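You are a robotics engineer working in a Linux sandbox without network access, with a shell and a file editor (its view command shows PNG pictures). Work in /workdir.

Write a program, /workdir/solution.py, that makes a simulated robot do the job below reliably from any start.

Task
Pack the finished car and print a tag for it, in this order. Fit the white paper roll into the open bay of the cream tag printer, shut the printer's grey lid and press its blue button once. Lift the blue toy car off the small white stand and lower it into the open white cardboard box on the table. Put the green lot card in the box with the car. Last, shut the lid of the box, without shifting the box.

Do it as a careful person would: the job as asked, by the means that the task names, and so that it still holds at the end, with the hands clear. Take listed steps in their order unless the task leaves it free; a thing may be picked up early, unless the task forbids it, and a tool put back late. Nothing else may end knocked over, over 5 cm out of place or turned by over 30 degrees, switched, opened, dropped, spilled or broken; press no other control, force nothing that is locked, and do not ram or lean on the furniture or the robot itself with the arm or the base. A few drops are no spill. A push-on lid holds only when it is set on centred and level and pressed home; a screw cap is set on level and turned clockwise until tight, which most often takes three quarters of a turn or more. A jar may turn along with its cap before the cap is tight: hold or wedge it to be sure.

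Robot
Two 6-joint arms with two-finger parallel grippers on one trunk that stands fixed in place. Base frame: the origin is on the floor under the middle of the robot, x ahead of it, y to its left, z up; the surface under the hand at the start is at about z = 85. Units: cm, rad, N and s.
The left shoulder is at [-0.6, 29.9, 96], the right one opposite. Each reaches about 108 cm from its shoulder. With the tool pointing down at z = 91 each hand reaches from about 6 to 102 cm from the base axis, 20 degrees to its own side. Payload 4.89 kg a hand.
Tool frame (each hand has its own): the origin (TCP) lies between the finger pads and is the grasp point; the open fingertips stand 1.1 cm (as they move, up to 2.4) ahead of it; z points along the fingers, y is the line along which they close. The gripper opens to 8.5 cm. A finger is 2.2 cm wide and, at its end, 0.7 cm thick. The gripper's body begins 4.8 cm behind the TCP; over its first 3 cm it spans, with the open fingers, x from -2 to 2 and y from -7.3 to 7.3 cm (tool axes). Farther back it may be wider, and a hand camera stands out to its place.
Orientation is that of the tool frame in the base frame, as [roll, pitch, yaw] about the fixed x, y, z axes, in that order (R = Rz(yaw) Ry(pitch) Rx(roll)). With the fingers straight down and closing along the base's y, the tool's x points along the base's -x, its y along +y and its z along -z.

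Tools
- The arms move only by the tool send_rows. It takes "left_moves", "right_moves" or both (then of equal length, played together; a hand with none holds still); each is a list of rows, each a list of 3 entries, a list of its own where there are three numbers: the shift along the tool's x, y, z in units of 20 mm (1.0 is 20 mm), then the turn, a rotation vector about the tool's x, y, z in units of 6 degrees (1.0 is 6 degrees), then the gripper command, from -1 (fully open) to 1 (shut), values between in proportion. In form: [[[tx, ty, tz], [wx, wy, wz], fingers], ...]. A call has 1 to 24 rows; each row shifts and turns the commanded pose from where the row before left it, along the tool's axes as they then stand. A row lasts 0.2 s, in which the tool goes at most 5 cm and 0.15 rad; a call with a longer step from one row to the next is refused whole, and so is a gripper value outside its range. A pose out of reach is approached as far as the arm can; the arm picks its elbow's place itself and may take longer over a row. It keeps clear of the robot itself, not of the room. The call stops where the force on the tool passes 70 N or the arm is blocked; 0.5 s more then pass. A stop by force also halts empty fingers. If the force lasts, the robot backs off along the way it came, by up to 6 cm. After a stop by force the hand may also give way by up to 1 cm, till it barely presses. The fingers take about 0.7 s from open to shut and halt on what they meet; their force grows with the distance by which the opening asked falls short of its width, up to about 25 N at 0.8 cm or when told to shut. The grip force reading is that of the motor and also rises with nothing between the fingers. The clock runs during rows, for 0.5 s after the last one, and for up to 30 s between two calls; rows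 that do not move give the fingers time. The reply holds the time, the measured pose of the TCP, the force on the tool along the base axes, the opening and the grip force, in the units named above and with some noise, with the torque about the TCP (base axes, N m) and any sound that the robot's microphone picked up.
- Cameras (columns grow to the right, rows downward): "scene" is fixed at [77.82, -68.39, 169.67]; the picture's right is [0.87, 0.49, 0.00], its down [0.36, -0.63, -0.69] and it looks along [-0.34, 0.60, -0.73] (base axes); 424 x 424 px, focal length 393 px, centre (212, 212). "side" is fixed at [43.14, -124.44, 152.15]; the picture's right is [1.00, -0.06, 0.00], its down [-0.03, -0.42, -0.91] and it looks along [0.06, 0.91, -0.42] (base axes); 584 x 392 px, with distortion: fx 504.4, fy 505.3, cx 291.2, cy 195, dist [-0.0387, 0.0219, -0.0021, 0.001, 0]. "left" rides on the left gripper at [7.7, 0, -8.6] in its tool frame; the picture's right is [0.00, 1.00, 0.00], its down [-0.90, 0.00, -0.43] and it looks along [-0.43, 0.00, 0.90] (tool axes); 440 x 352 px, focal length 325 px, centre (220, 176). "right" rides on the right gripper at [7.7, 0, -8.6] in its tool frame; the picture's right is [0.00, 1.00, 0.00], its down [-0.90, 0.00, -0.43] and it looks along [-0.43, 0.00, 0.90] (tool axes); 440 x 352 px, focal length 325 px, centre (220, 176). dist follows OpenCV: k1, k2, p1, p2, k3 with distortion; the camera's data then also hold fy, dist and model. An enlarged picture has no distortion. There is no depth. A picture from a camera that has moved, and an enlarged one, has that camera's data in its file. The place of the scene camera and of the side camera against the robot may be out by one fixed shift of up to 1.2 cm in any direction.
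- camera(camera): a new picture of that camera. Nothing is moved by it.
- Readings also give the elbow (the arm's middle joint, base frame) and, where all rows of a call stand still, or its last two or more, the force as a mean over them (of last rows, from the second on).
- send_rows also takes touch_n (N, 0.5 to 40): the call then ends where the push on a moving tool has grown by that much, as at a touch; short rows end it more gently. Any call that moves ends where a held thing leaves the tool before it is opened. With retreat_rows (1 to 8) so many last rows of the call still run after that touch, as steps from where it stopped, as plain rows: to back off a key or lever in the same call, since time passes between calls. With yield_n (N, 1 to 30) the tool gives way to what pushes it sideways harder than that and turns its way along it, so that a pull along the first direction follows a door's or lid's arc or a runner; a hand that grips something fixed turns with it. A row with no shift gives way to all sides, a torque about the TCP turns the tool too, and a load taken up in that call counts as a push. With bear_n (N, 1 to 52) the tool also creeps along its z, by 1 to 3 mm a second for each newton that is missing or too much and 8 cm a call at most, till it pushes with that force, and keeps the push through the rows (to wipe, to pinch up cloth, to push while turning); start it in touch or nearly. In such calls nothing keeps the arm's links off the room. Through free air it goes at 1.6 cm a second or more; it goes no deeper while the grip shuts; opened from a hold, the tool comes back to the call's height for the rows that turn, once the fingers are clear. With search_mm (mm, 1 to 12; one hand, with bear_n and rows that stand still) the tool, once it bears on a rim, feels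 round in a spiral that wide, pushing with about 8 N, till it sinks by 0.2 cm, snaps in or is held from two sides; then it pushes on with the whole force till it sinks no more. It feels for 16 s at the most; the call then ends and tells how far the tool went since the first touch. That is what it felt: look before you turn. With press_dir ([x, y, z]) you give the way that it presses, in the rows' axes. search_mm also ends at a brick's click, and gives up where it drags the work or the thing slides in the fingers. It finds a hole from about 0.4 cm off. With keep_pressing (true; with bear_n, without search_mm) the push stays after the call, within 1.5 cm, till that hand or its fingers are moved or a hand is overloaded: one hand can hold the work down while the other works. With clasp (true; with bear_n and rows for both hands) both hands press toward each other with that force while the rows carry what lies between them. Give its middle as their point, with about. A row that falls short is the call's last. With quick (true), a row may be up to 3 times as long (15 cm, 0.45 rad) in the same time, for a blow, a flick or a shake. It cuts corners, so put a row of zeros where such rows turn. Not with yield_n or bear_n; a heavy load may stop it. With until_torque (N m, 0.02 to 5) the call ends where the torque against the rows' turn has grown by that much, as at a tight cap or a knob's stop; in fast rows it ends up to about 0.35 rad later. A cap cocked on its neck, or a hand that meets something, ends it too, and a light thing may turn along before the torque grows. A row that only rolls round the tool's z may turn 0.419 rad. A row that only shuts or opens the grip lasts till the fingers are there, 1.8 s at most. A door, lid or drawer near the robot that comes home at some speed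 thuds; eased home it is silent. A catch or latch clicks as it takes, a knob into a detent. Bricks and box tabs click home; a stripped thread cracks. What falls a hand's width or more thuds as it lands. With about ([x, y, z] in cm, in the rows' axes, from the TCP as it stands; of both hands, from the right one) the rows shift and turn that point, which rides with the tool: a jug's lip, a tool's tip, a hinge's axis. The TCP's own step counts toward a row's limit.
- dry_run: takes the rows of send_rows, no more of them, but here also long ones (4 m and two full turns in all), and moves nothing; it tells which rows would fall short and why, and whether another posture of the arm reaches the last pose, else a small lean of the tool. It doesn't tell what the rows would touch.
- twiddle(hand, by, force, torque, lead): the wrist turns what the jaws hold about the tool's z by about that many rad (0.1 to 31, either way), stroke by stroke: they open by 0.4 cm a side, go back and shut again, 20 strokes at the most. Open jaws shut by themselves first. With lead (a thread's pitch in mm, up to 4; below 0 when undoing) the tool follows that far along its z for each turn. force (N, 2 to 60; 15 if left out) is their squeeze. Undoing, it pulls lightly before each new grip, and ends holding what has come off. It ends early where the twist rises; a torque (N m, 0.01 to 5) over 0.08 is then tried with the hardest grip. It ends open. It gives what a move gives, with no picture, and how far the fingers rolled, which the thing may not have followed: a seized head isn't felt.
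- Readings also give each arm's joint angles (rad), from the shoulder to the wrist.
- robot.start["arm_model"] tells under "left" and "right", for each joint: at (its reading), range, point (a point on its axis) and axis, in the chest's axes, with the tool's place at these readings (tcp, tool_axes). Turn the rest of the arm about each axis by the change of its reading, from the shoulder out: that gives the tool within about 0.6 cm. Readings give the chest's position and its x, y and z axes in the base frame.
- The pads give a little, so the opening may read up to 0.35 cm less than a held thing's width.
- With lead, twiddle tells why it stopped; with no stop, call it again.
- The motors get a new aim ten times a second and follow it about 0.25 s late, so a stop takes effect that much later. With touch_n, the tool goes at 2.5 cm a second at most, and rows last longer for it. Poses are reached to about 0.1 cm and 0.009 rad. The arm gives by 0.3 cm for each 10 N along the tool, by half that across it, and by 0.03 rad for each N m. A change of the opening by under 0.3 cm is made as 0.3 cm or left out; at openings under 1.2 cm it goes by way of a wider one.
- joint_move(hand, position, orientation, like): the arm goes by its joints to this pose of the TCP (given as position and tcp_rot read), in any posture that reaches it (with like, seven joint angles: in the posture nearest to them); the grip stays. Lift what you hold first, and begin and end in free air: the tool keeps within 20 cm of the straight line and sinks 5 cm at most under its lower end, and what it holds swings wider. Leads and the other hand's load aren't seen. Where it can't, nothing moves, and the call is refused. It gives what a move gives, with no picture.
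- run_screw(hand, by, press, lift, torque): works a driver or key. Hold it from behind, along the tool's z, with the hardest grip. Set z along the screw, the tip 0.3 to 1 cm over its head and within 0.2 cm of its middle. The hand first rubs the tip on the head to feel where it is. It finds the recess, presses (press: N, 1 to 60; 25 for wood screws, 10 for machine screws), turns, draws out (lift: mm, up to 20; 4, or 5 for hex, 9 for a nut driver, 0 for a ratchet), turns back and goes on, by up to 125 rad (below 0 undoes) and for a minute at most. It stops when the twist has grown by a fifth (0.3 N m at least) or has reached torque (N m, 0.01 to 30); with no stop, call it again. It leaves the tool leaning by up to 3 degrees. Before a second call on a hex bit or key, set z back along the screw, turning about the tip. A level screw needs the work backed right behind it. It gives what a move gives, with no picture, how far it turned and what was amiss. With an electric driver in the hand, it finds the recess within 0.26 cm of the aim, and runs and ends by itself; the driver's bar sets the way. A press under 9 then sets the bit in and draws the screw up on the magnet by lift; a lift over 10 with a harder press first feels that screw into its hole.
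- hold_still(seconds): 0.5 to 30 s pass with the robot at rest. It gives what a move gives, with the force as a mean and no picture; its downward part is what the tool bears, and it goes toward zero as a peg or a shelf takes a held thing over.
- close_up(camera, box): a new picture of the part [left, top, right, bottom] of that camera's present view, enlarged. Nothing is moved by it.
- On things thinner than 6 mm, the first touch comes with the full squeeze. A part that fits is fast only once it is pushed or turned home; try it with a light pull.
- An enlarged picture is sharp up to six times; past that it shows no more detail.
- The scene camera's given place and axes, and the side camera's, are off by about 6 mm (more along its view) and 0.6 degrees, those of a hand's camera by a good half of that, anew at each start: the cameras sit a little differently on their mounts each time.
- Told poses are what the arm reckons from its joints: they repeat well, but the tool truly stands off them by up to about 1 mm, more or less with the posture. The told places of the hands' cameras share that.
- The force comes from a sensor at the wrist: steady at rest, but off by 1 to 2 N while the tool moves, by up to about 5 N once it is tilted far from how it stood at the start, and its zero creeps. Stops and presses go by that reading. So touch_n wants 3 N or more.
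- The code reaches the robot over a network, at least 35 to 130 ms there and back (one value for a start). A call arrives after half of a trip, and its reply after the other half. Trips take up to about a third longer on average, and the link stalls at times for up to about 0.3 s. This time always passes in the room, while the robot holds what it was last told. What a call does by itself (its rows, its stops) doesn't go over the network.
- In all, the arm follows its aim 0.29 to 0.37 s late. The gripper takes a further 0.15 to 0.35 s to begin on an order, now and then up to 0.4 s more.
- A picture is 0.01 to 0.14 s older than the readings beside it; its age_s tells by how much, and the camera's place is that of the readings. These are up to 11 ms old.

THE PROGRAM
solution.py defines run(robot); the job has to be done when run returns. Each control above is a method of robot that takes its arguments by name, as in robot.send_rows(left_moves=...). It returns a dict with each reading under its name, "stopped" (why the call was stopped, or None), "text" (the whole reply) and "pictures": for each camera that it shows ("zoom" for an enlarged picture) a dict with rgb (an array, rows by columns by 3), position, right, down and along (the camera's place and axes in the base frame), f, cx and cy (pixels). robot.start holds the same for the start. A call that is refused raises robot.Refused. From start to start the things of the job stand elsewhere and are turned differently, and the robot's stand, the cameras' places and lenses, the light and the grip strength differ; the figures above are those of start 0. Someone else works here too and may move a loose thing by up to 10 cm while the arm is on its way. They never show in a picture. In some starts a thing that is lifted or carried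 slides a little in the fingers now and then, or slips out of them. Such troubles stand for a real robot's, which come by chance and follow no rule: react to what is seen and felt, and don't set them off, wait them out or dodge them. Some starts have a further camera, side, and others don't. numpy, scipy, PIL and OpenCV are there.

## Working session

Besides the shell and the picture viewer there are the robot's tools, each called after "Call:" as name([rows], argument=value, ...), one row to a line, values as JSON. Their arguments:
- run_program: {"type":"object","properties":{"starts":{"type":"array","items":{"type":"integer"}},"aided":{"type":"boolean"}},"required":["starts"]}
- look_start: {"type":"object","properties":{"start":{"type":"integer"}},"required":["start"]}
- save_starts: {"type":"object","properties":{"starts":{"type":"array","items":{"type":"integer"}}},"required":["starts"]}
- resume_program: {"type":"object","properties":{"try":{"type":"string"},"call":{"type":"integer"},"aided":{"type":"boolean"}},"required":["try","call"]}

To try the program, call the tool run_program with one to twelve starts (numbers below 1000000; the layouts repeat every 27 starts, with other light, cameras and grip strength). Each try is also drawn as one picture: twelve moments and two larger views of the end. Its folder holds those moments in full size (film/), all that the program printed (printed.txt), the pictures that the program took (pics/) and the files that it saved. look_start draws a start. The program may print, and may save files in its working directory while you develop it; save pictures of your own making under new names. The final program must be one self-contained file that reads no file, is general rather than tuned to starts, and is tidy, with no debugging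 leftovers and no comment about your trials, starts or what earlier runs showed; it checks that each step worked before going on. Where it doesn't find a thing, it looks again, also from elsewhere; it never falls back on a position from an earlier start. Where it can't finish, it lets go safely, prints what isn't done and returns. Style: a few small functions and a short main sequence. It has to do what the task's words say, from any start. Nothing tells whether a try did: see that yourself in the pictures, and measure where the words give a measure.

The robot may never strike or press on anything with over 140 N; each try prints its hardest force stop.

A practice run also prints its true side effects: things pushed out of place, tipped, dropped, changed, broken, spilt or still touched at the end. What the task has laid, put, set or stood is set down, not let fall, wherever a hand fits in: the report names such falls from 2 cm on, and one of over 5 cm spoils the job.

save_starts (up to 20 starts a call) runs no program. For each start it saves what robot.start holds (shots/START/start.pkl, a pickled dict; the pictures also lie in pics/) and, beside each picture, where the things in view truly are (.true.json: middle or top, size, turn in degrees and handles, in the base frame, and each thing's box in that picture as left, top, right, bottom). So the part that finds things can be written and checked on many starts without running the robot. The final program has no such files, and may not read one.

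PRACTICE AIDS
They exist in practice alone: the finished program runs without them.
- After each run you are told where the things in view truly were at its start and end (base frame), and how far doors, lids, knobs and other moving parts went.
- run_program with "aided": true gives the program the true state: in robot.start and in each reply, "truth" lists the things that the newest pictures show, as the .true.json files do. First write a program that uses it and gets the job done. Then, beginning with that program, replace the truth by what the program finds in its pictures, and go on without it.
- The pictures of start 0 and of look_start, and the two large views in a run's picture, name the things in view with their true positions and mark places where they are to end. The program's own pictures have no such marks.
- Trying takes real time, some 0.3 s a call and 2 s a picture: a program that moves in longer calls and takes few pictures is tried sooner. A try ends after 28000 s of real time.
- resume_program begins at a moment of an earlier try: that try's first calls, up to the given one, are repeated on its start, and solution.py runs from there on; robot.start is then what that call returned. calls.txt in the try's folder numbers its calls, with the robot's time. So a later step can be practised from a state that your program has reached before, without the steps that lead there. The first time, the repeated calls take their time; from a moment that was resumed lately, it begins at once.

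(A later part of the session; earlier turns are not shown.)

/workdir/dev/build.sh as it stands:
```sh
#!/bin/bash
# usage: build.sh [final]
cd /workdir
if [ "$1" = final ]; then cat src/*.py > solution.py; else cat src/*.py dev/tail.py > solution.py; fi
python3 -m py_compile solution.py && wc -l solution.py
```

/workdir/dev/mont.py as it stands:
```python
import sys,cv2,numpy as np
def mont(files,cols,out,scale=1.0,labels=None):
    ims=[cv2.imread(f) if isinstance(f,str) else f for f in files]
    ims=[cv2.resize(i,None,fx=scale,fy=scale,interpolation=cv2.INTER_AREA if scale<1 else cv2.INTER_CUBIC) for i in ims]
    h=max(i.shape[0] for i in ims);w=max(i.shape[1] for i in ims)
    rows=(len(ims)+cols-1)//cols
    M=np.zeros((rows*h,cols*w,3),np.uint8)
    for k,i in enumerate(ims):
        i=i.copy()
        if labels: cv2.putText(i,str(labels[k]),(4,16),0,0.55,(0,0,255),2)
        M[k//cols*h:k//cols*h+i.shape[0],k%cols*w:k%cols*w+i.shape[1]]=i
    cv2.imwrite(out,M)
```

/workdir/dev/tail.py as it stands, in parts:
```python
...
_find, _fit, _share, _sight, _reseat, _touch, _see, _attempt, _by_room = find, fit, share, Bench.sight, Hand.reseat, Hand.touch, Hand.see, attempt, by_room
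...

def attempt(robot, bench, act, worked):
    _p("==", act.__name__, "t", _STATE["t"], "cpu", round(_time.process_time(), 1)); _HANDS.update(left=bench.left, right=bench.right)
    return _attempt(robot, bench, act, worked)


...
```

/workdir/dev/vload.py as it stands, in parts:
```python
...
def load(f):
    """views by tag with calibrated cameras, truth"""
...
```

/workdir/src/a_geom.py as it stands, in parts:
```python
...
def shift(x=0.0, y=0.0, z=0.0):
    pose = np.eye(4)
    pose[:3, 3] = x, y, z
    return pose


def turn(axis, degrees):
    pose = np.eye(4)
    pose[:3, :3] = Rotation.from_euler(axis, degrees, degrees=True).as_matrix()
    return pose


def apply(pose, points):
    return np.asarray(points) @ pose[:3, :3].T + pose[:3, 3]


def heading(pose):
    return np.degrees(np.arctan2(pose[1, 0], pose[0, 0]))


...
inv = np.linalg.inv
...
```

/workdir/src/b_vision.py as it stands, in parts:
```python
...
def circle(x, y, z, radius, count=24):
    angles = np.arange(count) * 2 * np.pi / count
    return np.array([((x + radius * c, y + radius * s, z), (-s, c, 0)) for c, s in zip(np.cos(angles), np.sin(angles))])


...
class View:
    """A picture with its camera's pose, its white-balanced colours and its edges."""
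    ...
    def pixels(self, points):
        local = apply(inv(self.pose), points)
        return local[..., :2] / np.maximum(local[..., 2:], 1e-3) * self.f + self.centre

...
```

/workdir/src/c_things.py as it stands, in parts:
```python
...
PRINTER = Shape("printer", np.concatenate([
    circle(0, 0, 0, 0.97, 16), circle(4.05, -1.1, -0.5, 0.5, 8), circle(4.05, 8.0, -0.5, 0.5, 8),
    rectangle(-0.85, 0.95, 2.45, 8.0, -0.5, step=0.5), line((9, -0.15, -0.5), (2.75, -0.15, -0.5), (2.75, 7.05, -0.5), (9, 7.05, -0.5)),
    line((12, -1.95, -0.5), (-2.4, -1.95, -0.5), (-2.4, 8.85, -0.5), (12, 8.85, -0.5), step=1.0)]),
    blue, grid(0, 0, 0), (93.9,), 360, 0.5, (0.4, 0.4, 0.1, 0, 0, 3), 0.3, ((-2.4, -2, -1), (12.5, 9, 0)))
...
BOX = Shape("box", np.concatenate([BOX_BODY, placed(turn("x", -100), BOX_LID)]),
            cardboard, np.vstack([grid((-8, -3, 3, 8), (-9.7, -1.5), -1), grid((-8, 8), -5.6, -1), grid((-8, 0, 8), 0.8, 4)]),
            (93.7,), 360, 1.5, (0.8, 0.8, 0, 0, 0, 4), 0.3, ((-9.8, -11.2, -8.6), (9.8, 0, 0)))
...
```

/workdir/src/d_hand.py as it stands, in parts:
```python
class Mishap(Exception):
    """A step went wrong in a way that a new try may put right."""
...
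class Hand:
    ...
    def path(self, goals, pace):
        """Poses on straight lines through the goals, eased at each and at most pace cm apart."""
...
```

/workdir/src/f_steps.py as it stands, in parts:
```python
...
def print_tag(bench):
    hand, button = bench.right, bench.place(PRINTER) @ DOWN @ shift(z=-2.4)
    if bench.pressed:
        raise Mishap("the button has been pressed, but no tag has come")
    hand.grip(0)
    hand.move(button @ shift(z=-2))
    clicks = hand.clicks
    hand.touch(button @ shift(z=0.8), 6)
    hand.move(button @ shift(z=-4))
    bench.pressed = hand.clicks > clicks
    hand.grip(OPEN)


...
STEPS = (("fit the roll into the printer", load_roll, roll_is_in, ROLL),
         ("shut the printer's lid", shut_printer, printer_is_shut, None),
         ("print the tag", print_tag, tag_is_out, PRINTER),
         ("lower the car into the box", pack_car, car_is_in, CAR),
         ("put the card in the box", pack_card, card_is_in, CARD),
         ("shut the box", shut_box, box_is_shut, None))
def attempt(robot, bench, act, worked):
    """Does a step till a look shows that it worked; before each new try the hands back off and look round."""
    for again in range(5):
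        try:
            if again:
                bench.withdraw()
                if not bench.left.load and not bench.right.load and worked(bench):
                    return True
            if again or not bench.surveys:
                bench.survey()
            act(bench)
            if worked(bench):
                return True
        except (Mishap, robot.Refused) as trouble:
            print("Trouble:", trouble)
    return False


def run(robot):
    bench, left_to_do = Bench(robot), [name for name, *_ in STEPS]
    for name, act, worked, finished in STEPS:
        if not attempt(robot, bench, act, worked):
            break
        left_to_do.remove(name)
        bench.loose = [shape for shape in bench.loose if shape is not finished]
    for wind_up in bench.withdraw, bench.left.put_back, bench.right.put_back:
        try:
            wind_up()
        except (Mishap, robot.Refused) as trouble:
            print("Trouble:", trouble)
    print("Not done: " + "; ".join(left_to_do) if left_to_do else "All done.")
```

```bash
cd /workdir && python3 - <<'E'
s=open('src/f_steps.py').read()
s=s.replace('''    if bench.pressed:
        raise Mishap("the button has been pressed, but no tag has come")
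''','''    if bench.pressed:
        return
''')
s=s.replace('''tag_is_out, PRINTER)''','''tag_is_out, None)''')
s=s.replace('''def attempt(robot, bench, act, worked):''','''def attempt(robot, bench, act, worked, carried):''')
s=s.replace('''                if not bench.left.load and not bench.right.load and worked(bench):''','''                if carried and not bench.left.load and not bench.right.load and worked(bench):''')
s=s.replace('''    for name, act, worked, finished in STEPS:
        if not attempt(robot, bench, act, worked):''','''    for name, act, worked, carried in STEPS:
        if not attempt(robot, bench, act, worked, carried):''')
s=s.replace("shape is not finished","shape is not carried")
open('src/f_steps.py','w').write(s)
s=open('dev/tail.py').read()
s=s.replace("def attempt(robot, bench, act, worked):","def attempt(robot, bench, act, *a):").replace("_attempt(robot, bench, act, worked)","_attempt(robot, bench, act, *a)")
open('dev/tail.py','w').write(s)
E
dev/build.sh
```

```text
973 solution.py
```

Call:
run_program(starts=[6,7,8], aided=true)

```text
start 6: the program ran to its end; ended at 394 s after 219 calls; force stops 0; side effects: none; picture: runs/016_start6/film.png
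truly, at the start (base frame, cm): tag roll middle [50.1, -13.1, 88.0], turned 118.0 degrees; printer lid middle [94.1, -20.5, 98.4], turned to 80.0 degrees (shut 0.0, open 105.0); print button middle [82.5, -23.9, 93.5], slid to -0.0 (shut 0.0, open 0.3); toy car middle [63.7, 39.2, 91.5], turned -35.0 degrees; toy box middle [43.6, 7.7, 89.3], turned 110.0 degrees; lot card middle [44.0, -32.0, 91.7], turned -90.0 degrees; box lid middle [37.4, 5.4, 99.8], turned to 100.0 degrees (shut 0.0, open 150.0); direction switch middle [66.6, -6.5, 103.9], slid to -0.5 (shut -0.5, open 0.5); tape measure middle [44.0, -32.0, 88.3], turned -90.0 degrees
truly, at the end (base frame, cm): tag roll middle [89.2, -20.6, 89.2], turned -179.0 degrees; printer lid middle [90.1, -20.5, 93.9], turned to -0.0 degrees (shut 0.0, open 105.0); print button middle [82.5, -23.9, 93.5], slid to -0.0 (shut 0.0, open 0.3); toy car middle [44.0, 7.6, 88.9], turned -160.0 degrees; toy box middle [43.7, 7.7, 89.3], turned 110.0 degrees; lot card middle [39.9, 6.5, 89.0], turned 110.0 degrees; box lid middle [44.2, 7.9, 93.6], turned to -0.0 degrees (shut 0.0, open 150.0); tape measure middle [44.0, -32.0, 88.3], turned -90.0 degrees; bench scale tare button middle [59.9, -49.0, 86.9], slid to -0.0 (shut 0.0, open 0.2)
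truly, parts that move: printer lid turns from 0 (shut) to 105 (open) degrees: 80 at the start, -0 to 80 on the way, -0 at the end; print button slides from 0 (shut) to 3 (open) mm: -0 at the start, -0 to 2.4 on the way, -0 at the end; box lid turns from 0 (shut) to 150 (open) degrees: 100 at the start, -0 to 100.1 on the way, -0 at the end; direction switch slides from -5 (shut) to 5 (open) mm: -5 at the start, -5 to -5 on the way, -5 at the end; front left wheel turns from 0 (shut) to 360 (open) degrees: 0 at the start, -0.3 to 0 on the way, -0.2 at the end; rear left wheel turns from 0 (shut) to 360 (open) degrees: 0 at the start, -0.3 to 0 on the way, -0.2 at the end; start button slides from 0 (shut) to 3 (open) mm: -0 at the start, -0 to -0 on the way, -0 at the end; bench scale tare button slides from 0 (shut) to 2 (open) mm: -0 at the start, -0 to -0 on the way, -0 at the end
169 Trouble: the left hand has no way to get there
183 Trouble: the left hand has no way to get there
197 Trouble: the left hand has no way to get there
211 Trouble: the left hand has no way to get there
219 Not done: shut the box

start 7: the program ran to its end; ended at 410 s after 214 calls; force stops 0; side effects: none; picture: runs/016_start7/film.png
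truly, at the start (base frame, cm): tag roll middle [40.2, -6.4, 88.0], turned -14.0 degrees; printer lid middle [89.1, -25.5, 98.4], turned to 80.0 degrees (shut 0.0, open 105.0); print button middle [77.5, -28.9, 93.5], slid to -0.0 (shut 0.0, open 0.3); toy car middle [58.7, 34.2, 91.5], turned -35.0 degrees; toy box middle [44.4, 10.7, 89.3], turned 92.0 degrees; lot card middle [39.0, -37.0, 91.7], turned -90.0 degrees; box lid middle [37.8, 10.5, 99.8], turned to 100.0 degrees (shut 0.0, open 150.0); direction switch middle [61.6, -11.5, 103.9], slid to -0.5 (shut -0.5, open 0.5); bonnet screw middle [56.8, 31.5, 92.3], turned -35.0 degrees; car roof middle [59.7, 35.6, 94.1], turned -35.0 degrees; cordless screwdriver middle [63.5, -11.5, 97.5], turned -90.0 degrees; roof screw middle [60.1, 36.2, 94.2], turned -35.0 degrees; front right wheel middle [52.9, 32.3, 89.7], turned to 0.0 degrees (shut 0.0, open 360.0); tape measure middle [39.0, -37.0, 88.3], turned -90.0 degrees; spare wheel middle [55.7, -25.3, 86.0], turned -47.0 degrees; parts tray middle [57.5, -24.5, 86.8], turned -88.0 degrees
truly, at the end (base frame, cm): tag roll middle [84.0, -25.6, 89.3], turned 0.0 degrees; printer lid middle [85.1, -25.5, 93.9], turned to -0.0 degrees (shut 0.0, open 105.0); print button middle [77.5, -28.9, 93.5], slid to -0.0 (shut 0.0, open 0.3); toy car middle [44.9, 10.8, 88.9], turned -178.0 degrees; toy box middle [44.6, 10.7, 89.3], turned 92.0 degrees; lot card middle [40.7, 10.5, 88.9], turned 92.0 degrees; box lid middle [45.2, 10.7, 93.6], turned to -0.0 degrees (shut 0.0, open 150.0); tape measure middle [39.0, -37.0, 88.3], turned -90.0 degrees; bench scale tare button middle [54.9, -54.0, 86.9], slid to -0.0 (shut 0.0, open 0.2); bench scale middle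 [63.5, -48.5, 85.9], turned -90.0 degrees
truly, parts that move: printer lid turns from 0 (shut) to 105 (open) degrees: 80 at the start, -0 to 80 on the way, -0 at the end; print button slides from 0 (shut) to 3 (open) mm: -0 at the start, -0 to 2.4 on the way, -0 at the end; box lid turns from 0 (shut) to 150 (open) degrees: 100 at the start, -0 to 100.7 on the way, -0 at the end; direction switch slides from -5 (shut) to 5 (open) mm: -5 at the start, -5 to -5 on the way, -5 at the end; front right wheel turns from 0 (shut) to 360 (open) degrees: 0 at the start, 0 to 1.4 on the way, 1.4 at the end; rear right wheel turns from 0 (shut) to 360 (open) degrees: 0 at the start, -0.5 to 0 on the way, -0.3 at the end; rear left wheel turns from 0 (shut) to 360 (open) degrees: 0 at the start, -0.1 to 0 on the way, 0 at the end; front left wheel turns from 0 (shut) to 360 (open) degrees: 0 at the start, -0.1 to 0 on the way, 0 at the end
164 Trouble: the left hand has no way to get there
178 Trouble: the left hand has no way to get there
192 Trouble: the left hand has no way to get there
206 Trouble: the left hand has no way to get there
214 Not done: shut the box

start 8: the program ran to its end; ended at 287 s after 149 calls; force stops 0; side effects: none; picture: runs/016_start8/film.png
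truly, at the start (base frame, cm): tag roll middle [38.3, -10.6, 88.0], turned -14.0 degrees; printer lid middle [89.1, -25.5, 98.4], turned to 80.0 degrees (shut 0.0, open 105.0); print button middle [77.5, -28.9, 93.5], slid to -0.0 (shut 0.0, open 0.3); toy car middle [58.7, 34.2, 91.5], turned -35.0 degrees; toy box middle [34.4, 14.5, 89.3], turned -89.0 degrees; lot card middle [38.9, -37.0, 91.7], turned -90.0 degrees; box lid middle [41.0, 14.6, 99.8], turned to 100.0 degrees (shut 0.0, open 150.0); direction switch middle [61.5, -11.5, 103.9], slid to -0.5 (shut -0.5, open 0.5); cordless screwdriver middle [63.5, -11.5, 97.5], turned -90.0 degrees; bonnet screw middle [56.8, 31.5, 92.3], turned -35.0 degrees; car roof middle [59.7, 35.6, 94.1], turned -35.0 degrees; front right wheel middle [52.9, 32.3, 89.7], turned to 0.0 degrees (shut 0.0, open 360.0); roof screw middle [60.1, 36.2, 94.2], turned -35.0 degrees; front left wheel middle [58.9, 28.1, 89.7], turned to 0.0 degrees (shut 0.0, open 360.0); tape measure middle [39.0, -37.0, 88.3], turned -90.0 degrees; car roof middle [56.0, 16.4, 85.3], turned -80.0 degrees
truly, at the end (base frame, cm): tag roll middle [84.0, -25.4, 89.3], turned 0.0 degrees; printer lid middle [85.1, -25.5, 93.9], turned to -0.0 degrees (shut 0.0, open 105.0); toy car middle [58.7, 34.1, 91.5], turned -35.0 degrees; toy box middle [34.3, 14.4, 89.3], turned -89.0 degrees; lot card middle [38.9, -37.0, 91.7], turned -90.0 degrees; box lid middle [41.0, 14.5, 99.8], turned to 101.2 degrees (shut 0.0, open 150.0); roof screw middle [60.1, 36.0, 94.2], turned -35.0 degrees; car roof middle [59.7, 35.5, 94.1], turned -35.0 degrees; tape measure middle [39.0, -37.0, 88.3], turned -90.0 degrees; bench scale tare button middle [54.9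, -54.0, 86.9], slid to -0.0 (shut 0.0, open 0.2); bonnet screw middle [56.8, 31.4, 92.3], turned -35.0 degrees; front right wheel middle [52.9, 32.2, 89.7], turned to 0.0 degrees (shut 0.0, open 360.0); bench scale middle [63.5, -48.5, 85.9], turned -90.0 degrees; rear left wheel middle [64.7, 36.2, 89.7], turned to 0.0 degrees (shut 0.0, open 360.0); front left wheel middle [58.9, 28.0, 89.7], turned to 0.0 degrees (shut 0.0, open 360.0)
truly, parts that move: printer lid turns from 0 (shut) to 105 (open) degrees: 80 at the start, -0 to 80 on the way, -0 at the end; print button slides from 0 (shut) to 3 (open) mm: -0 at the start, -0 to 2.5 on the way, -0 at the end; box lid turns from 0 (shut) to 150 (open) degrees: 100 at the start, 100 to 101.2 on the way, 101.2 at the end; direction switch slides from -5 (shut) to 5 (open) mm: -5 at the start, -5 to -5 on the way, -5 at the end; front right wheel turns from 0 (shut) to 360 (open) degrees: 0 at the start, 0 to 0 on the way, 0 at the end; front left wheel turns from 0 (shut) to 360 (open) degrees: 0 at the start, 0 to 0 on the way, 0 at the end; rear left wheel turns from 0 (shut) to 360 (open) degrees: 0 at the start, 0 to 0 on the way, 0 at the end; bench scale tare button slides from 0 (shut) to 2 (open) mm: -0 at the start, -0 to -0 on the way, -0 at the end
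86 Trouble: the left hand didn't get through: out of reach
100 Trouble: the right hand has no way to get there
112 Trouble: the right hand has no way to get there
124 Trouble: the right hand has no way to get there
136 Trouble: the right hand has no way to get there
149 Not done: lower the car into the box; put the card in the box; shut the box
```

```bash
cd /workdir && cut -c1-330 runs/016_start6/log.txt | head -120
```

```text
[2] == load_roll t 0.0 cpu 0.7
[16] find roll q 0.50 at [ 50.11 -13.1   90.63] 0 err [ 0.01  0.   -0.37] 0.0
[16] find printer q 0.72 at [ 82.21 -24.12  94.22] -0 err [-0.29 -0.22  0.32] -0.3
[16] find car q 0.77 at [64.79 40.49 95.63] 56 err [-0.19 -0.16  1.43] 0.9
[16] find card q 0.83 at [ 43.92 -32.02  91.76] 90 err [ 0.02 -0.08  0.06] 0.2
[16] find box q 0.45 at [38.82  5.96 93.7 ] 109 err [ 0.   -0.52 -0.  ] -0.7
[16] find screwdriver q 0.49 at [ 68.65  -6.04 105.  ] 0 err [0.15 0.46 0.  ] 0.0
[16] room 13 of 13 4.5
[20] check (other 0.81) roll q 0.81 at [ 50.2  -12.95  91.01] 0 err [0.1  0.15 0.01] 0.0
[22] check (other 0.75) roll q 0.75 at [ 50.25 -13.06  91.04] 0 err [0.15 0.04 0.04] 0.0
[24] room 36 of 36 4.09
[26] t=43.2 SEAT tag roll left [0.12 0.08 2.67] z 113.1 tilt 39 w 5.64 
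[30] reseat roll q 0.64 by [0.04 0.   0.07] pivot -0.1 middle err [-0.09 -0.1   0.12] tilt 45 true 45
[34] t=58.4 SEAT tag roll right [0.15 0.06 3.97] z 97.9 tilt 45 w 6.0 
[40] check (other 0.77) printer q 0.77 at [ 82.43 -23.99  94.  ] -0 err [-0.07 -0.09  0.1 ] -0.2
[42] t=81.7 send_rows stopped=stopped in row 18 (right hand): TOUCH [] w=8.47,6.0
[42] touch short 1.03
[44] t=84.0 TRUTH tag roll [89.0, -20.7, 89.3] by 39.7 yaw -180.0 tilt 90 now None
[48] check (other 0.76) printer q 0.76 at [ 82.43 -24.03  93.99] -0 err [-0.07 -0.13  0.09] -0.1
[48] share pale 1.0
[48] == shut_printer t 89.0 cpu 5.7
[52] t=102.6 TRUTH printer lid [90.2, -20.5, 94.8] by 5.3 yaw None tilt None now 11.4
[53] t=104.6 TRUTH printer lid [90.1, -20.5, 93.9] by 0.9 yaw None tilt None now -0.0
[53] t=104.6 send_rows stopped=stopped in row 7 (right hand): TOUCH ['heard: click'] w=8.47,0.0
[53] touch short 0.9
[57] check (other 0.55) printer q 0.55 at [ 82.42 -23.98  94.04] 0 err [-0.08 -0.08  0.14] 0.0
[57] share pale 0.0
[57] == print_tag t 110.2 cpu 5.9
[60] t=116.7 TRUTH print button [82.5, -23.9, 93.2] by 0.3 yaw None tilt None now 0.24
[60] t=116.7 send_rows stopped=stopped in row 9 (right hand): TOUCH ['heard: click'] w=8.47,0.0
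[60] touch short 0.43
[61] t=117.9 TRUTH print button [82.5, -23.9, 93.5] by 0.3 yaw None tilt None now -0.0
[64] check (other 0.55) printer q 0.55 at [ 82.39 -23.99  94.03] -0 err [-0.11 -0.09  0.13] -0.1
[64] share pale 1.0
[64] == pack_car t 122.1 cpu 6.2
[68] check (other 0.50) box q 0.50 at [38.27  5.52 93.7 ] 110 err [-0.22  0.16 -0.  ] 0.4
[72] confirm_box (other 0.63) box q 0.63 at [38.62  5.58 93.7 ] 110 err [-0.29 -0.2  -0.  ] 0.4
[72] room 2 of 2 21.1
[75] check (other 0.68) car q 0.68 at [64.81 40.9  93.95] 56 err [ 0.16  0.07 -0.25] 1.2
[75] room 2 of 2 20.67
[78] check (other 0.63) car q 0.63 at [64.87 40.95 93.73] 56 err [ 0.24  0.04 -0.47] 0.8
[80] check (other 0.56) car q 0.56 at [64.77 40.62 94.43] 55 err [-0.09 -0.06  0.23] 0.4
[83] t=153.5 SEAT toy car left [ 1.17 -0.02  3.43] z 112.5 tilt 0 w 5.64 
[88] reseat car q 0.48 by [-0.1   0.    0.08] pivot 0.3 middle err [ 0.04  0.03 -0.17] tilt 10 true 10
[91] confirm_box (other 0.34) box q 0.47 at [38.19  5.69 93.7 ] 110 err [-0.04  0.17 -0.  ] 0.4
[94] t=173.1 send_rows stopped=stopped in row 6 (left hand): TOUCH [] w=5.64,8.52
[94] touch short 1.4
[95] t=174.3 TRUTH toy car [44.0, 7.6, 88.9] by 37.3 yaw -160.0 tilt 0 now None
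[103] check (other 0.54) box q 0.54 at [38.68  5.71 93.7 ] 110 err [-0.19 -0.3  -0.  ] 0.4
[103] find car q 0.72 at [44.95  6.03 91.52] -70 err [-0.07  0.36 -0.08] 0.3
[103] == pack_card t 193.6 cpu 8.3
[107] check (other 0.55) box q 0.55 at [38.73  5.7  93.7 ] 111 err [-0.21 -0.34 -0.  ] 0.6
[111] confirm_box (other 0.25) box q 0.65 at [38.38  5.25 93.7 ] 111 err [-0.52  0.14 -0.  ] 0.9
[117] check (other 0.89) card q 0.89 at [ 43.95 -32.06  91.69] 90 err [ 0.06 -0.05 -0.01] -0.4
[121] check (other 0.86) card q 0.86 at [ 44.03 -31.98  91.75] 89 err [-0.02  0.03  0.05] -0.7
[123] t=229.6 TRUTH lot card [43.5, -31.8, 92.3] by 0.8 yaw -92.0 tilt 21 now None
[124] t=232.0 SEAT lot card right [0.22 0.03 4.86] z 102.2 tilt 21 w 0.05 
[127] t=243.2 SEAT lot card right [-0.4   0.07  5.04] z 113.4 tilt 113 w 0.05 SLID
[129] reseat card q 0.63 by [0.33 0.   0.45] pivot -6.3 middle err [0.29 0.01 0.01] tilt 70 true 110
[132] confirm_box (other 0.22) box q 0.53 at [38.37  5.28 93.7 ] 110 err [-0.49  0.14 -0.  ] 0.3
[135] t=258.4 TRUTH lot card [39.9, 6.5, 89.0] by 38.6 yaw 110.0 tilt 110 now None
[143] check (other 0.53) box q 0.60 at [38.76  5.72 93.7 ] 110 err [-0.2  -0.37 -0.  ] 0.5
[143] share green 0.065
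[143] == shut_box t 277.5 cpu 9.9
[143] room 2 of 2 16.35
[148] t=294.5 TRUTH box lid [44.2, 7.9, 94.2] by 9.2 yaw None tilt None now 5.4
[150] t=297.5 TRUTH box lid [44.2, 7.9, 93.6] by 0.6 yaw None tilt None now -0.0
[150] t=297.5 send_rows stopped=stopped in row 8 (left hand): TOUCH ['heard: thud'] w=0.0,8.47
[150] touch short 0.99
[155] share cardboard 0.506
[167] DRY left hand would fall short: row 3, 4 (row 3: joint 3 at its end (1 is at the shoulder); short by 4.5 cm and 0.017 rad; no clear posture reaches the last pose from here; it does with the tool turned by [0.0, -0.524, 0.0] rad about the base axes)
[168] DRY left hand would fall short: row 8, 9, 10 (row 8: joint 3 at its end (1 is at the shoulder); short by 3.4 cm and 0.052 rad; no clear posture reaches the last pose from here; it does with the tool turned by [0.122, -0.506, -0.087] rad about the base axes)
[169] DRY left hand would fall short: row 8 (row 8: joint 3 at its end (1 is at the shoulder); short by 2.0 cm and 0.035 rad; no clear posture reaches the last pose from here; it does with the tool turned by [-0.436, -0.262, 0.122] rad about the base axes)
[169] PRINT Trouble: the left hand has no way to get there
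[175] SHORT ['left hand out of reach, approached as far as the arm can: row 3 (row 3: joint 3 at its end (1 is at the shoulder); short by 0.4 cm and 0.0 rad)']
[181] DRY left hand would fall short: row 3, 4 (row 3: joint 3 at its end (1 is at the shoulder); short by 4.5 cm and 0.017 rad; no clear posture reaches the last pose from here; it does with the tool turned by [0.0, -0.524, 0.0] rad about the base axes)
[182] DRY left hand would fall short: row 8, 9, 10 (row 8: joint 3 at its end (1 is at the shoulder); short by 3.4 cm and 0.052 rad; no clear posture reaches the last pose from here; it does with the tool turned by [0.122, -0.506, -0.087] rad about the base axes)
[183] DRY left hand would fall short: row 8 (row 8: joint 3 at its end (1 is at the shoulder); short by 2.0 cm and 0.035 rad; no clear posture reaches the last pose from here; it does with the tool turned by [-0.436, -0.262, 0.122] rad about the base axes)
[183] PRINT Trouble: the left hand has no way to get there
[189] SHORT ['left hand out of reach, approached as far as the arm can: row 4 (row 4: joint 3 at its end (1 is at the shoulder); short by 1.5 cm and 0.0 rad)']
[195] DRY left hand would fall short: row 3, 4 (row 3: joint 3 at its end (1 is at the shoulder); short by 4.5 cm and 0.017 rad; no clear posture reaches the last pose from here; it does with the tool turned by [0.0, -0.524, 0.0] rad about the base axes)
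[196] DRY left hand would fall short: row 8, 9, 10 (row 8: joint 3 at its end (1 is at the shoulder); short by 3.4 cm and 0.052 rad; no clear posture reaches the last pose from here; it does with the tool turned by [0.122, -0.506, -0.087] rad about the base axes)
[197] DRY left hand would fall short: row 8 (row 8: joint 3 at its end (1 is at the shoulder); short by 2.0 cm and 0.035 rad; no clear posture reaches the last pose from here; it does with the tool turned by [-0.436, -0.262, 0.122] rad about the base axes)
[197] PRINT Trouble: the left hand has no way to get there
[203] SHORT ['left hand out of reach, approached as far as the arm can: row 3 (row 3: joint 3 at its end (1 is at the shoulder); short by 0.8 cm and 0.0 rad)']
[209] DRY left hand would fall short: row 3, 4 (row 3: joint 3 at its end (1 is at the shoulder); short by 4.5 cm and 0.017 rad; no clear posture reaches the last pose from here; it does with the tool turned by [0.0, -0.524, 0.0] rad about the base axes)
[210] DRY left hand would fall short: row 8, 9, 10 (row 8: joint 3 at its end (1 is at the shoulder); short by 3.4 cm and 0.052 rad; no clear posture reaches the last pose from here; it does with the tool turned by [0.122, -0.506, -0.087] rad about the base axes)
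[211] DRY left hand would fall short: row 8 (row 8: joint 3 at its end (1 is at the shoulder); short by 2.0 cm and 0.035 rad; no clear posture reaches the last pose from here; it does with the tool turned by [-0.436, -0.262, 0.122] rad about the base axes)
[211] PRINT Trouble: the left hand has no way to get there
[217] SHORT ['left hand out of reach, approached as far as the arm can: row 3 (row 3: joint 3 at its end (1 is at the shoulder); short by 0.4 cm and 0.0 rad)']
[219] PRINT Not done: shut the box
[219] end t 394.3
```

```bash
cd /workdir && grep -E "SEAT|TRUTH|PRINT|reseat|DRY|SHORT|stopped" runs/016_start7/log.txt | cut -c1-250 | head -40; echo; sed -n '/pack_car/,$p' runs/016_start8/log.txt | cut -c1-400 | head -40
```

```text
[25] t=44.3 SEAT tag roll left [-0.03 -0.01  2.52] z 112.4 tilt 45 w 5.8 
[29] reseat roll q 0.66 by [ 0.01 -0.   -0.12] pivot 0.1 middle err [ 0.07  0.02 -0.05] tilt 45 true 45
[33] t=59.5 SEAT tag roll right [ 0.03 -0.01  4.14] z 97.9 tilt 45 w 6.01 
[37] t=74.6 SEAT tag roll right [ 0.01 -0.04  4.53] z 107.9 tilt 90 w 6.01 SLID
[41] t=83.0 send_rows stopped=stopped in row 17 (right hand): TOUCH [] w=8.53,6.01
[43] t=85.6 TRUTH tag roll [84.0, -25.6, 89.3] by 47.8 yaw 0.0 tilt 90 now None
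[51] t=105.3 TRUTH printer lid [85.2, -25.5, 94.9] by 5.2 yaw None tilt None now 12.3
[52] t=107.7 TRUTH printer lid [85.1, -25.5, 93.9] by 1.0 yaw None tilt None now -0.0
[52] t=107.7 send_rows stopped=stopped in row 9 (right hand): TOUCH ['heard: click'] w=8.53,0.0
[59] t=121.1 send_rows stopped=stopped in row 9 (right hand): TOUCH ['heard: click'] w=8.53,0.0
[78] t=157.2 SEAT toy car left [ 0.89 -0.04  3.48] z 112.5 tilt 0 w 5.65 
[83] reseat car q 0.46 by [-0.43  0.    0.15] pivot 0.5 middle err [-0.05 -0.01 -0.08] tilt 10 true 10
[89] t=178.6 send_rows stopped=stopped in row 6 (left hand): TOUCH [] w=5.65,8.53
[90] t=180.0 TRUTH toy car [44.8, 10.8, 88.9] by 27.3 yaw -178.0 tilt 0 now None
[118] t=238.6 TRUTH lot card [38.5, -36.8, 92.4] by 0.9 yaw -92.0 tilt 20 now None
[119] t=241.2 SEAT lot card right [0.2  0.06 5.06] z 102.3 tilt 20 w 0.04 
[124] reseat card q 0.53 by [ 0.31 -0.    0.99] pivot 0.4 middle err [0.11 0.09 0.55] tilt 70 true 110
[130] t=267.9 TRUTH lot card [40.7, 10.5, 88.9] by 47.5 yaw 92.0 tilt 111 now None
[143] t=304.3 TRUTH box lid [45.1, 10.7, 94.2] by 9.2 yaw None tilt None now 5.3
[145] t=307.5 TRUTH box lid [45.2, 10.7, 93.6] by 0.6 yaw None tilt None now -0.0
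[145] t=307.5 send_rows stopped=stopped in row 8 (left hand): TOUCH ['heard: thud'] w=0.0,8.48
[162] DRY left hand would fall short: row 3, 4 (row 3: joint 3 at its end (1 is at the shoulder); short by 4.5 cm and 0.017 rad; no clear posture reaches the last pose from here; it does with the tool turned by [0.0, -0.524, 0.0] rad about the base a
[163] DRY left hand would fall short: row 8, 9, 10 (row 8: joint 3 at its end (1 is at the shoulder); short by 3.4 cm and 0.052 rad; no clear posture reaches the last pose from here; it does with the tool turned by [0.122, -0.506, -0.087] rad about t
[164] DRY left hand would fall short: row 8 (row 8: joint 3 at its end (1 is at the shoulder); short by 2.0 cm and 0.035 rad; no clear posture reaches the last pose from here; it does with the tool turned by [-0.436, -0.262, 0.122] rad about the base
[164] PRINT Trouble: the left hand has no way to get there
[170] SHORT ['left hand out of reach, approached as far as the arm can: row 3 (row 3: joint 3 at its end (1 is at the shoulder); short by 0.4 cm and 0.0 rad)']
[176] DRY left hand would fall short: row 3, 4 (row 3: joint 3 at its end (1 is at the shoulder); short by 5.4 cm and 0.017 rad; no clear posture reaches the last pose from here; it does with the tool turned by [0.0, -0.524, 0.0] rad about the base a
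[177] DRY left hand would fall short: row 8, 9, 10 (row 8: joint 3 at its end (1 is at the shoulder); short by 3.4 cm and 0.052 rad; no clear posture reaches the last pose from here; it does with the tool turned by [0.122, -0.506, -0.087] rad about t
[178] DRY left hand would fall short: row 8 (row 8: joint 3 at its end (1 is at the shoulder); short by 2.0 cm and 0.035 rad; no clear posture reaches the last pose from here; it does with the tool turned by [-0.436, -0.262, 0.122] rad about the base
[178] PRINT Trouble: the left hand has no way to get there
[184] SHORT ['left hand out of reach, approached as far as the arm can: row 3 (row 3: joint 3 at its end (1 is at the shoulder); short by 0.4 cm and 0.0 rad)']
[190] DRY left hand would fall short: row 3, 4 (row 3: joint 3 at its end (1 is at the shoulder); short by 4.5 cm and 0.017 rad; no clear posture reaches the last pose from here; it does with the tool turned by [0.0, -0.524, 0.0] rad about the base a
[191] DRY left hand would fall short: row 8, 9, 10 (row 8: joint 3 at its end (1 is at the shoulder); short by 3.4 cm and 0.052 rad; no clear posture reaches the last pose from here; it does with the tool turned by [0.122, -0.506, -0.087] rad about t
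[192] DRY left hand would fall short: row 8 (row 8: joint 3 at its end (1 is at the shoulder); short by 2.0 cm and 0.035 rad; no clear posture reaches the last pose from here; it does with the tool turned by [-0.436, -0.262, 0.122] rad about the base
[192] PRINT Trouble: the left hand has no way to get there
[198] SHORT ['left hand out of reach, approached as far as the arm can: row 4 (row 4: joint 3 at its end (1 is at the shoulder); short by 1.3 cm and 0.0 rad)']
[204] DRY left hand would fall short: row 3, 4 (row 3: joint 3 at its end (1 is at the shoulder); short by 5.6 cm and 0.017 rad; no clear posture reaches the last pose from here; it does with the tool turned by [0.0, -0.524, 0.0] rad about the base a
[205] DRY left hand would fall short: row 7, 8, 9, 10 (row 7: joint 3 at its end (1 is at the shoulder); short by 1.2 cm and 0.017 rad; no clear posture reaches the last pose from here; it does with the tool turned by [0.122, -0.506, -0.087] rad abou
[206] DRY left hand would fall short: row 8 (row 8: joint 3 at its end (1 is at the shoulder); short by 2.9 cm and 0.052 rad; no clear posture reaches the last pose from here; it does with the tool turned by [-0.436, -0.244, 0.122] rad about the base
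[206] PRINT Trouble: the left hand has no way to get there

[64] == pack_car t 131.2 cpu 6.4
[68] check (other 0.52) box q 0.42 at [28.24 14.32 93.7 ] 91 err [  0.08 -11.77  -0.  ] 179.6
[71] confirm_box (other 0.47) box q 0.40 at [28.58 14.11 93.7 ] 91 err [  0.28 -11.43  -0.  ] -180.0
[71] room 2 of 2 15.16
[74] check (other 0.66) car q 0.65 at [59.82 35.57 94.11] 54 err [-0.11 -0.13 -0.09] -1.0
[76] check (other 0.59) car q 0.59 at [59.8  35.62 94.07] 55 err [-0.08 -0.09 -0.13] 0.2
[79] t=162.1 SEAT toy car left [1.19 0.03 3.14] z 112.8 tilt 0 w 5.64 
[84] reseat car q 0.48 by [-0.19  0.   -0.01] pivot 1.0 middle err [-0.18 -0.02  0.08] tilt 10 true 10
[86] PRINT Trouble: the left hand didn't get through: out of reach
[98] DRY right hand would fall short: row 3, 4 (row 3: joint 3 at its end (1 is at the shoulder); short by 4.5 cm and 0.017 rad; no clear posture reaches the last pose from here; it does with the tool turned by [0.367, -0.367, -0.087] rad about the base axes)
[99] DRY right hand would fall short: row 8, 9, 10 (row 8: joint 3 at its end (1 is at the shoulder); short by 3.4 cm and 0.052 rad; no clear posture reaches the last pose from here; it does with the tool turned by [0.262, -0.454, 0.0] rad about the base axes)
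[100] DRY right hand would fall short: row 8 (row 8: joint 3 at its end (1 is at the shoulder); short by 2.0 cm and 0.035 rad; no clear posture reaches the last pose from here; it does with the tool turned by [0.436, -0.262, -0.122] rad about the base axes)
[100] PRINT Trouble: the right hand has no way to get there
[102] SHORT ['right hand out of reach, approached as far as the arm can: row 3 (row 3: joint 3 at its end (1 is at the shoulder); short by 1.0 cm and 0.0 rad)']
[110] DRY right hand would fall short: row 3, 4 (row 3: joint 3 at its end (1 is at the shoulder); short by 4.5 cm and 0.017 rad; no clear posture reaches the last pose from here; it does with the tool turned by [0.367, -0.367, -0.087] rad about the base axes)
[111] DRY right hand would fall short: row 8, 9, 10 (row 8: joint 3 at its end (1 is at the shoulder); short by 3.4 cm and 0.052 rad; no clear posture reaches the last pose from here; it does with the tool turned by [0.262, -0.454, 0.0] rad about the base axes)
[112] DRY right hand would fall short: row 8 (row 8: joint 3 at its end (1 is at the shoulder); short by 2.0 cm and 0.035 rad; no clear posture reaches the last pose from here; it does with the tool turned by [0.436, -0.262, -0.122] rad about the base axes)
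[112] PRINT Trouble: the right hand has no way to get there
[114] SHORT ['right hand out of reach, approached as far as the arm can: row 3 (row 3: joint 3 at its end (1 is at the shoulder); short by 0.9 cm and 0.0 rad)']
[122] DRY right hand would fall short: row 3, 4 (row 3: joint 3 at its end (1 is at the shoulder); short by 5.6 cm and 0.017 rad; no clear posture reaches the last pose from here; it does with the tool turned by [0.367, -0.367, -0.087] rad about the base axes)
[123] DRY right hand would fall short: row 7, 8, 9, 10 (row 7: joint 3 at its end (1 is at the shoulder); short by 1.2 cm and 0.017 rad; no clear posture reaches the last pose from here; it does with the tool turned by [0.262, -0.454, 0.0] rad about the base axes)
[124] DRY right hand would fall short: row 8 (row 8: joint 3 at its end (1 is at the shoulder); short by 2.9 cm and 0.052 rad; no clear posture reaches the last pose from here; it does with the tool turned by [0.436, -0.262, -0.122] rad about the base axes)
[124] PRINT Trouble: the right hand has no way to get there
[126] SHORT ['right hand out of reach, approached as far as the arm can: row 3 (row 3: joint 3 at its end (1 is at the shoulder); short by 0.4 cm and 0.0 rad)']
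[134] DRY right hand would fall short: row 3, 4 (row 3: joint 3 at its end (1 is at the shoulder); short by 5.4 cm and 0.017 rad; no clear posture reaches the last pose from here; it does with the tool turned by [0.367, -0.367, -0.087] rad about the base axes)
[135] DRY right hand would fall short: row 7, 8, 9, 10 (row 7: joint 3 at its end (1 is at the shoulder); short by 1.2 cm and 0.017 rad; no clear posture reaches the last pose from here; it does with the tool turned by [0.262, -0.454, 0.0] rad about the base axes)
[136] DRY right hand would fall short: row 8 (row 8: joint 3 at its end (1 is at the shoulder); short by 2.8 cm and 0.052 rad; no clear posture reaches the last pose from here; it does with the tool turned by [0.436, -0.262, -0.122] rad about the base axes)
[136] PRINT Trouble: the right hand has no way to get there
[138] SHORT ['right hand out of reach, approached as far as the arm can: row 4 (row 4: joint 3 at its end (1 is at the shoulder); short by 1.5 cm and 0.0 rad)']
[144] touch short 0.07
[149] PRINT Not done: lower the car into the box; put the card in the box; shut the box
[149] end t 286.9
```

```bash
cd /workdir && cat > dev/rl.py <<'E'
# loader of the views of a run (dev/tail.py format)
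import pickle,glob,sys
for f in sorted(glob.glob('/workdir/src/[a-e]_*.py')): exec(open(f).read())
sys.path.insert(0,'/workdir/dev')
from mont import mont
np.set_printoptions(precision=2,suppress=True,linewidth=170)
def views(run):
    out={}
    for p in pickle.load(open(f'/workdir/runs/{run}/pics.pkl','rb')):
        if 'pose' not in p: continue
        v=View(p['pic'],p['pose']); v.hidden=np.unpackbits(p['hidden'])[:v.hidden.size].reshape(v.hidden.shape).astype(bool); v.rec=p; v.truth=p['truth']; out[p['call']]=v
    return out
def tp(t,z=None,dy=0): return shift(*t["centre"][:2], t["centre"][2] if z is None else z) @ turn("z", t.get("yaw", 0) + dy)
def true_box(v): return tp(v.truth['toy box'],93.7)@shift(0,5.6,0)
def err(T,P):
    D=inv(T)@P; return np.array([*D[:3,3],heading(D)])
def draw(v,items=(),s=2,gamma=0.8,crop=None):
    im=cv2.resize((np.clip(v.rgb*0.85,0,1)**gamma*255).astype(np.uint8)[...,::-1],None,fx=s,fy=s,interpolation=cv2.INTER_CUBIC)
    allp=[]
    for (o,T),col in zip(items,[(0,0,255),(0,160,0),(255,0,255),(255,0,0)]*3):
        for u in v.pixels(apply(T,o[:,0] if o.ndim==3 else o)):
            if abs(u).max()<5000: cv2.circle(im,tuple(int(x) for x in np.round((u+0.5)*s-0.5)),1,col,-1); allp.append((u+.5)*s)
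    if crop:
        c=np.mean(allp,0).astype(int); x=int(np.clip(c[0]-crop//2,0,im.shape[1]-crop)); y=int(np.clip(c[1]-crop//2,0,im.shape[0]-crop)); im=im[y:y+crop,x:x+crop]
    return im
E
cat > dev/t4.py <<'E'
from rl import *
ims=[]
for run,cs in (('016_start8',(68,71)),('016_start6',(68,103))):
    V=views(run)
    for c in cs:
        v=V[c]; T=true_box(v); ims.append(draw(v,[(BOX.outline,T)],crop=660)); 
        e=np.linalg.norm(v.fields[0],axis=2)
mont(ims,2,'/workdir/view/m1.png',1)
E
python3 dev/t4.py
```

```text
(no output)
```

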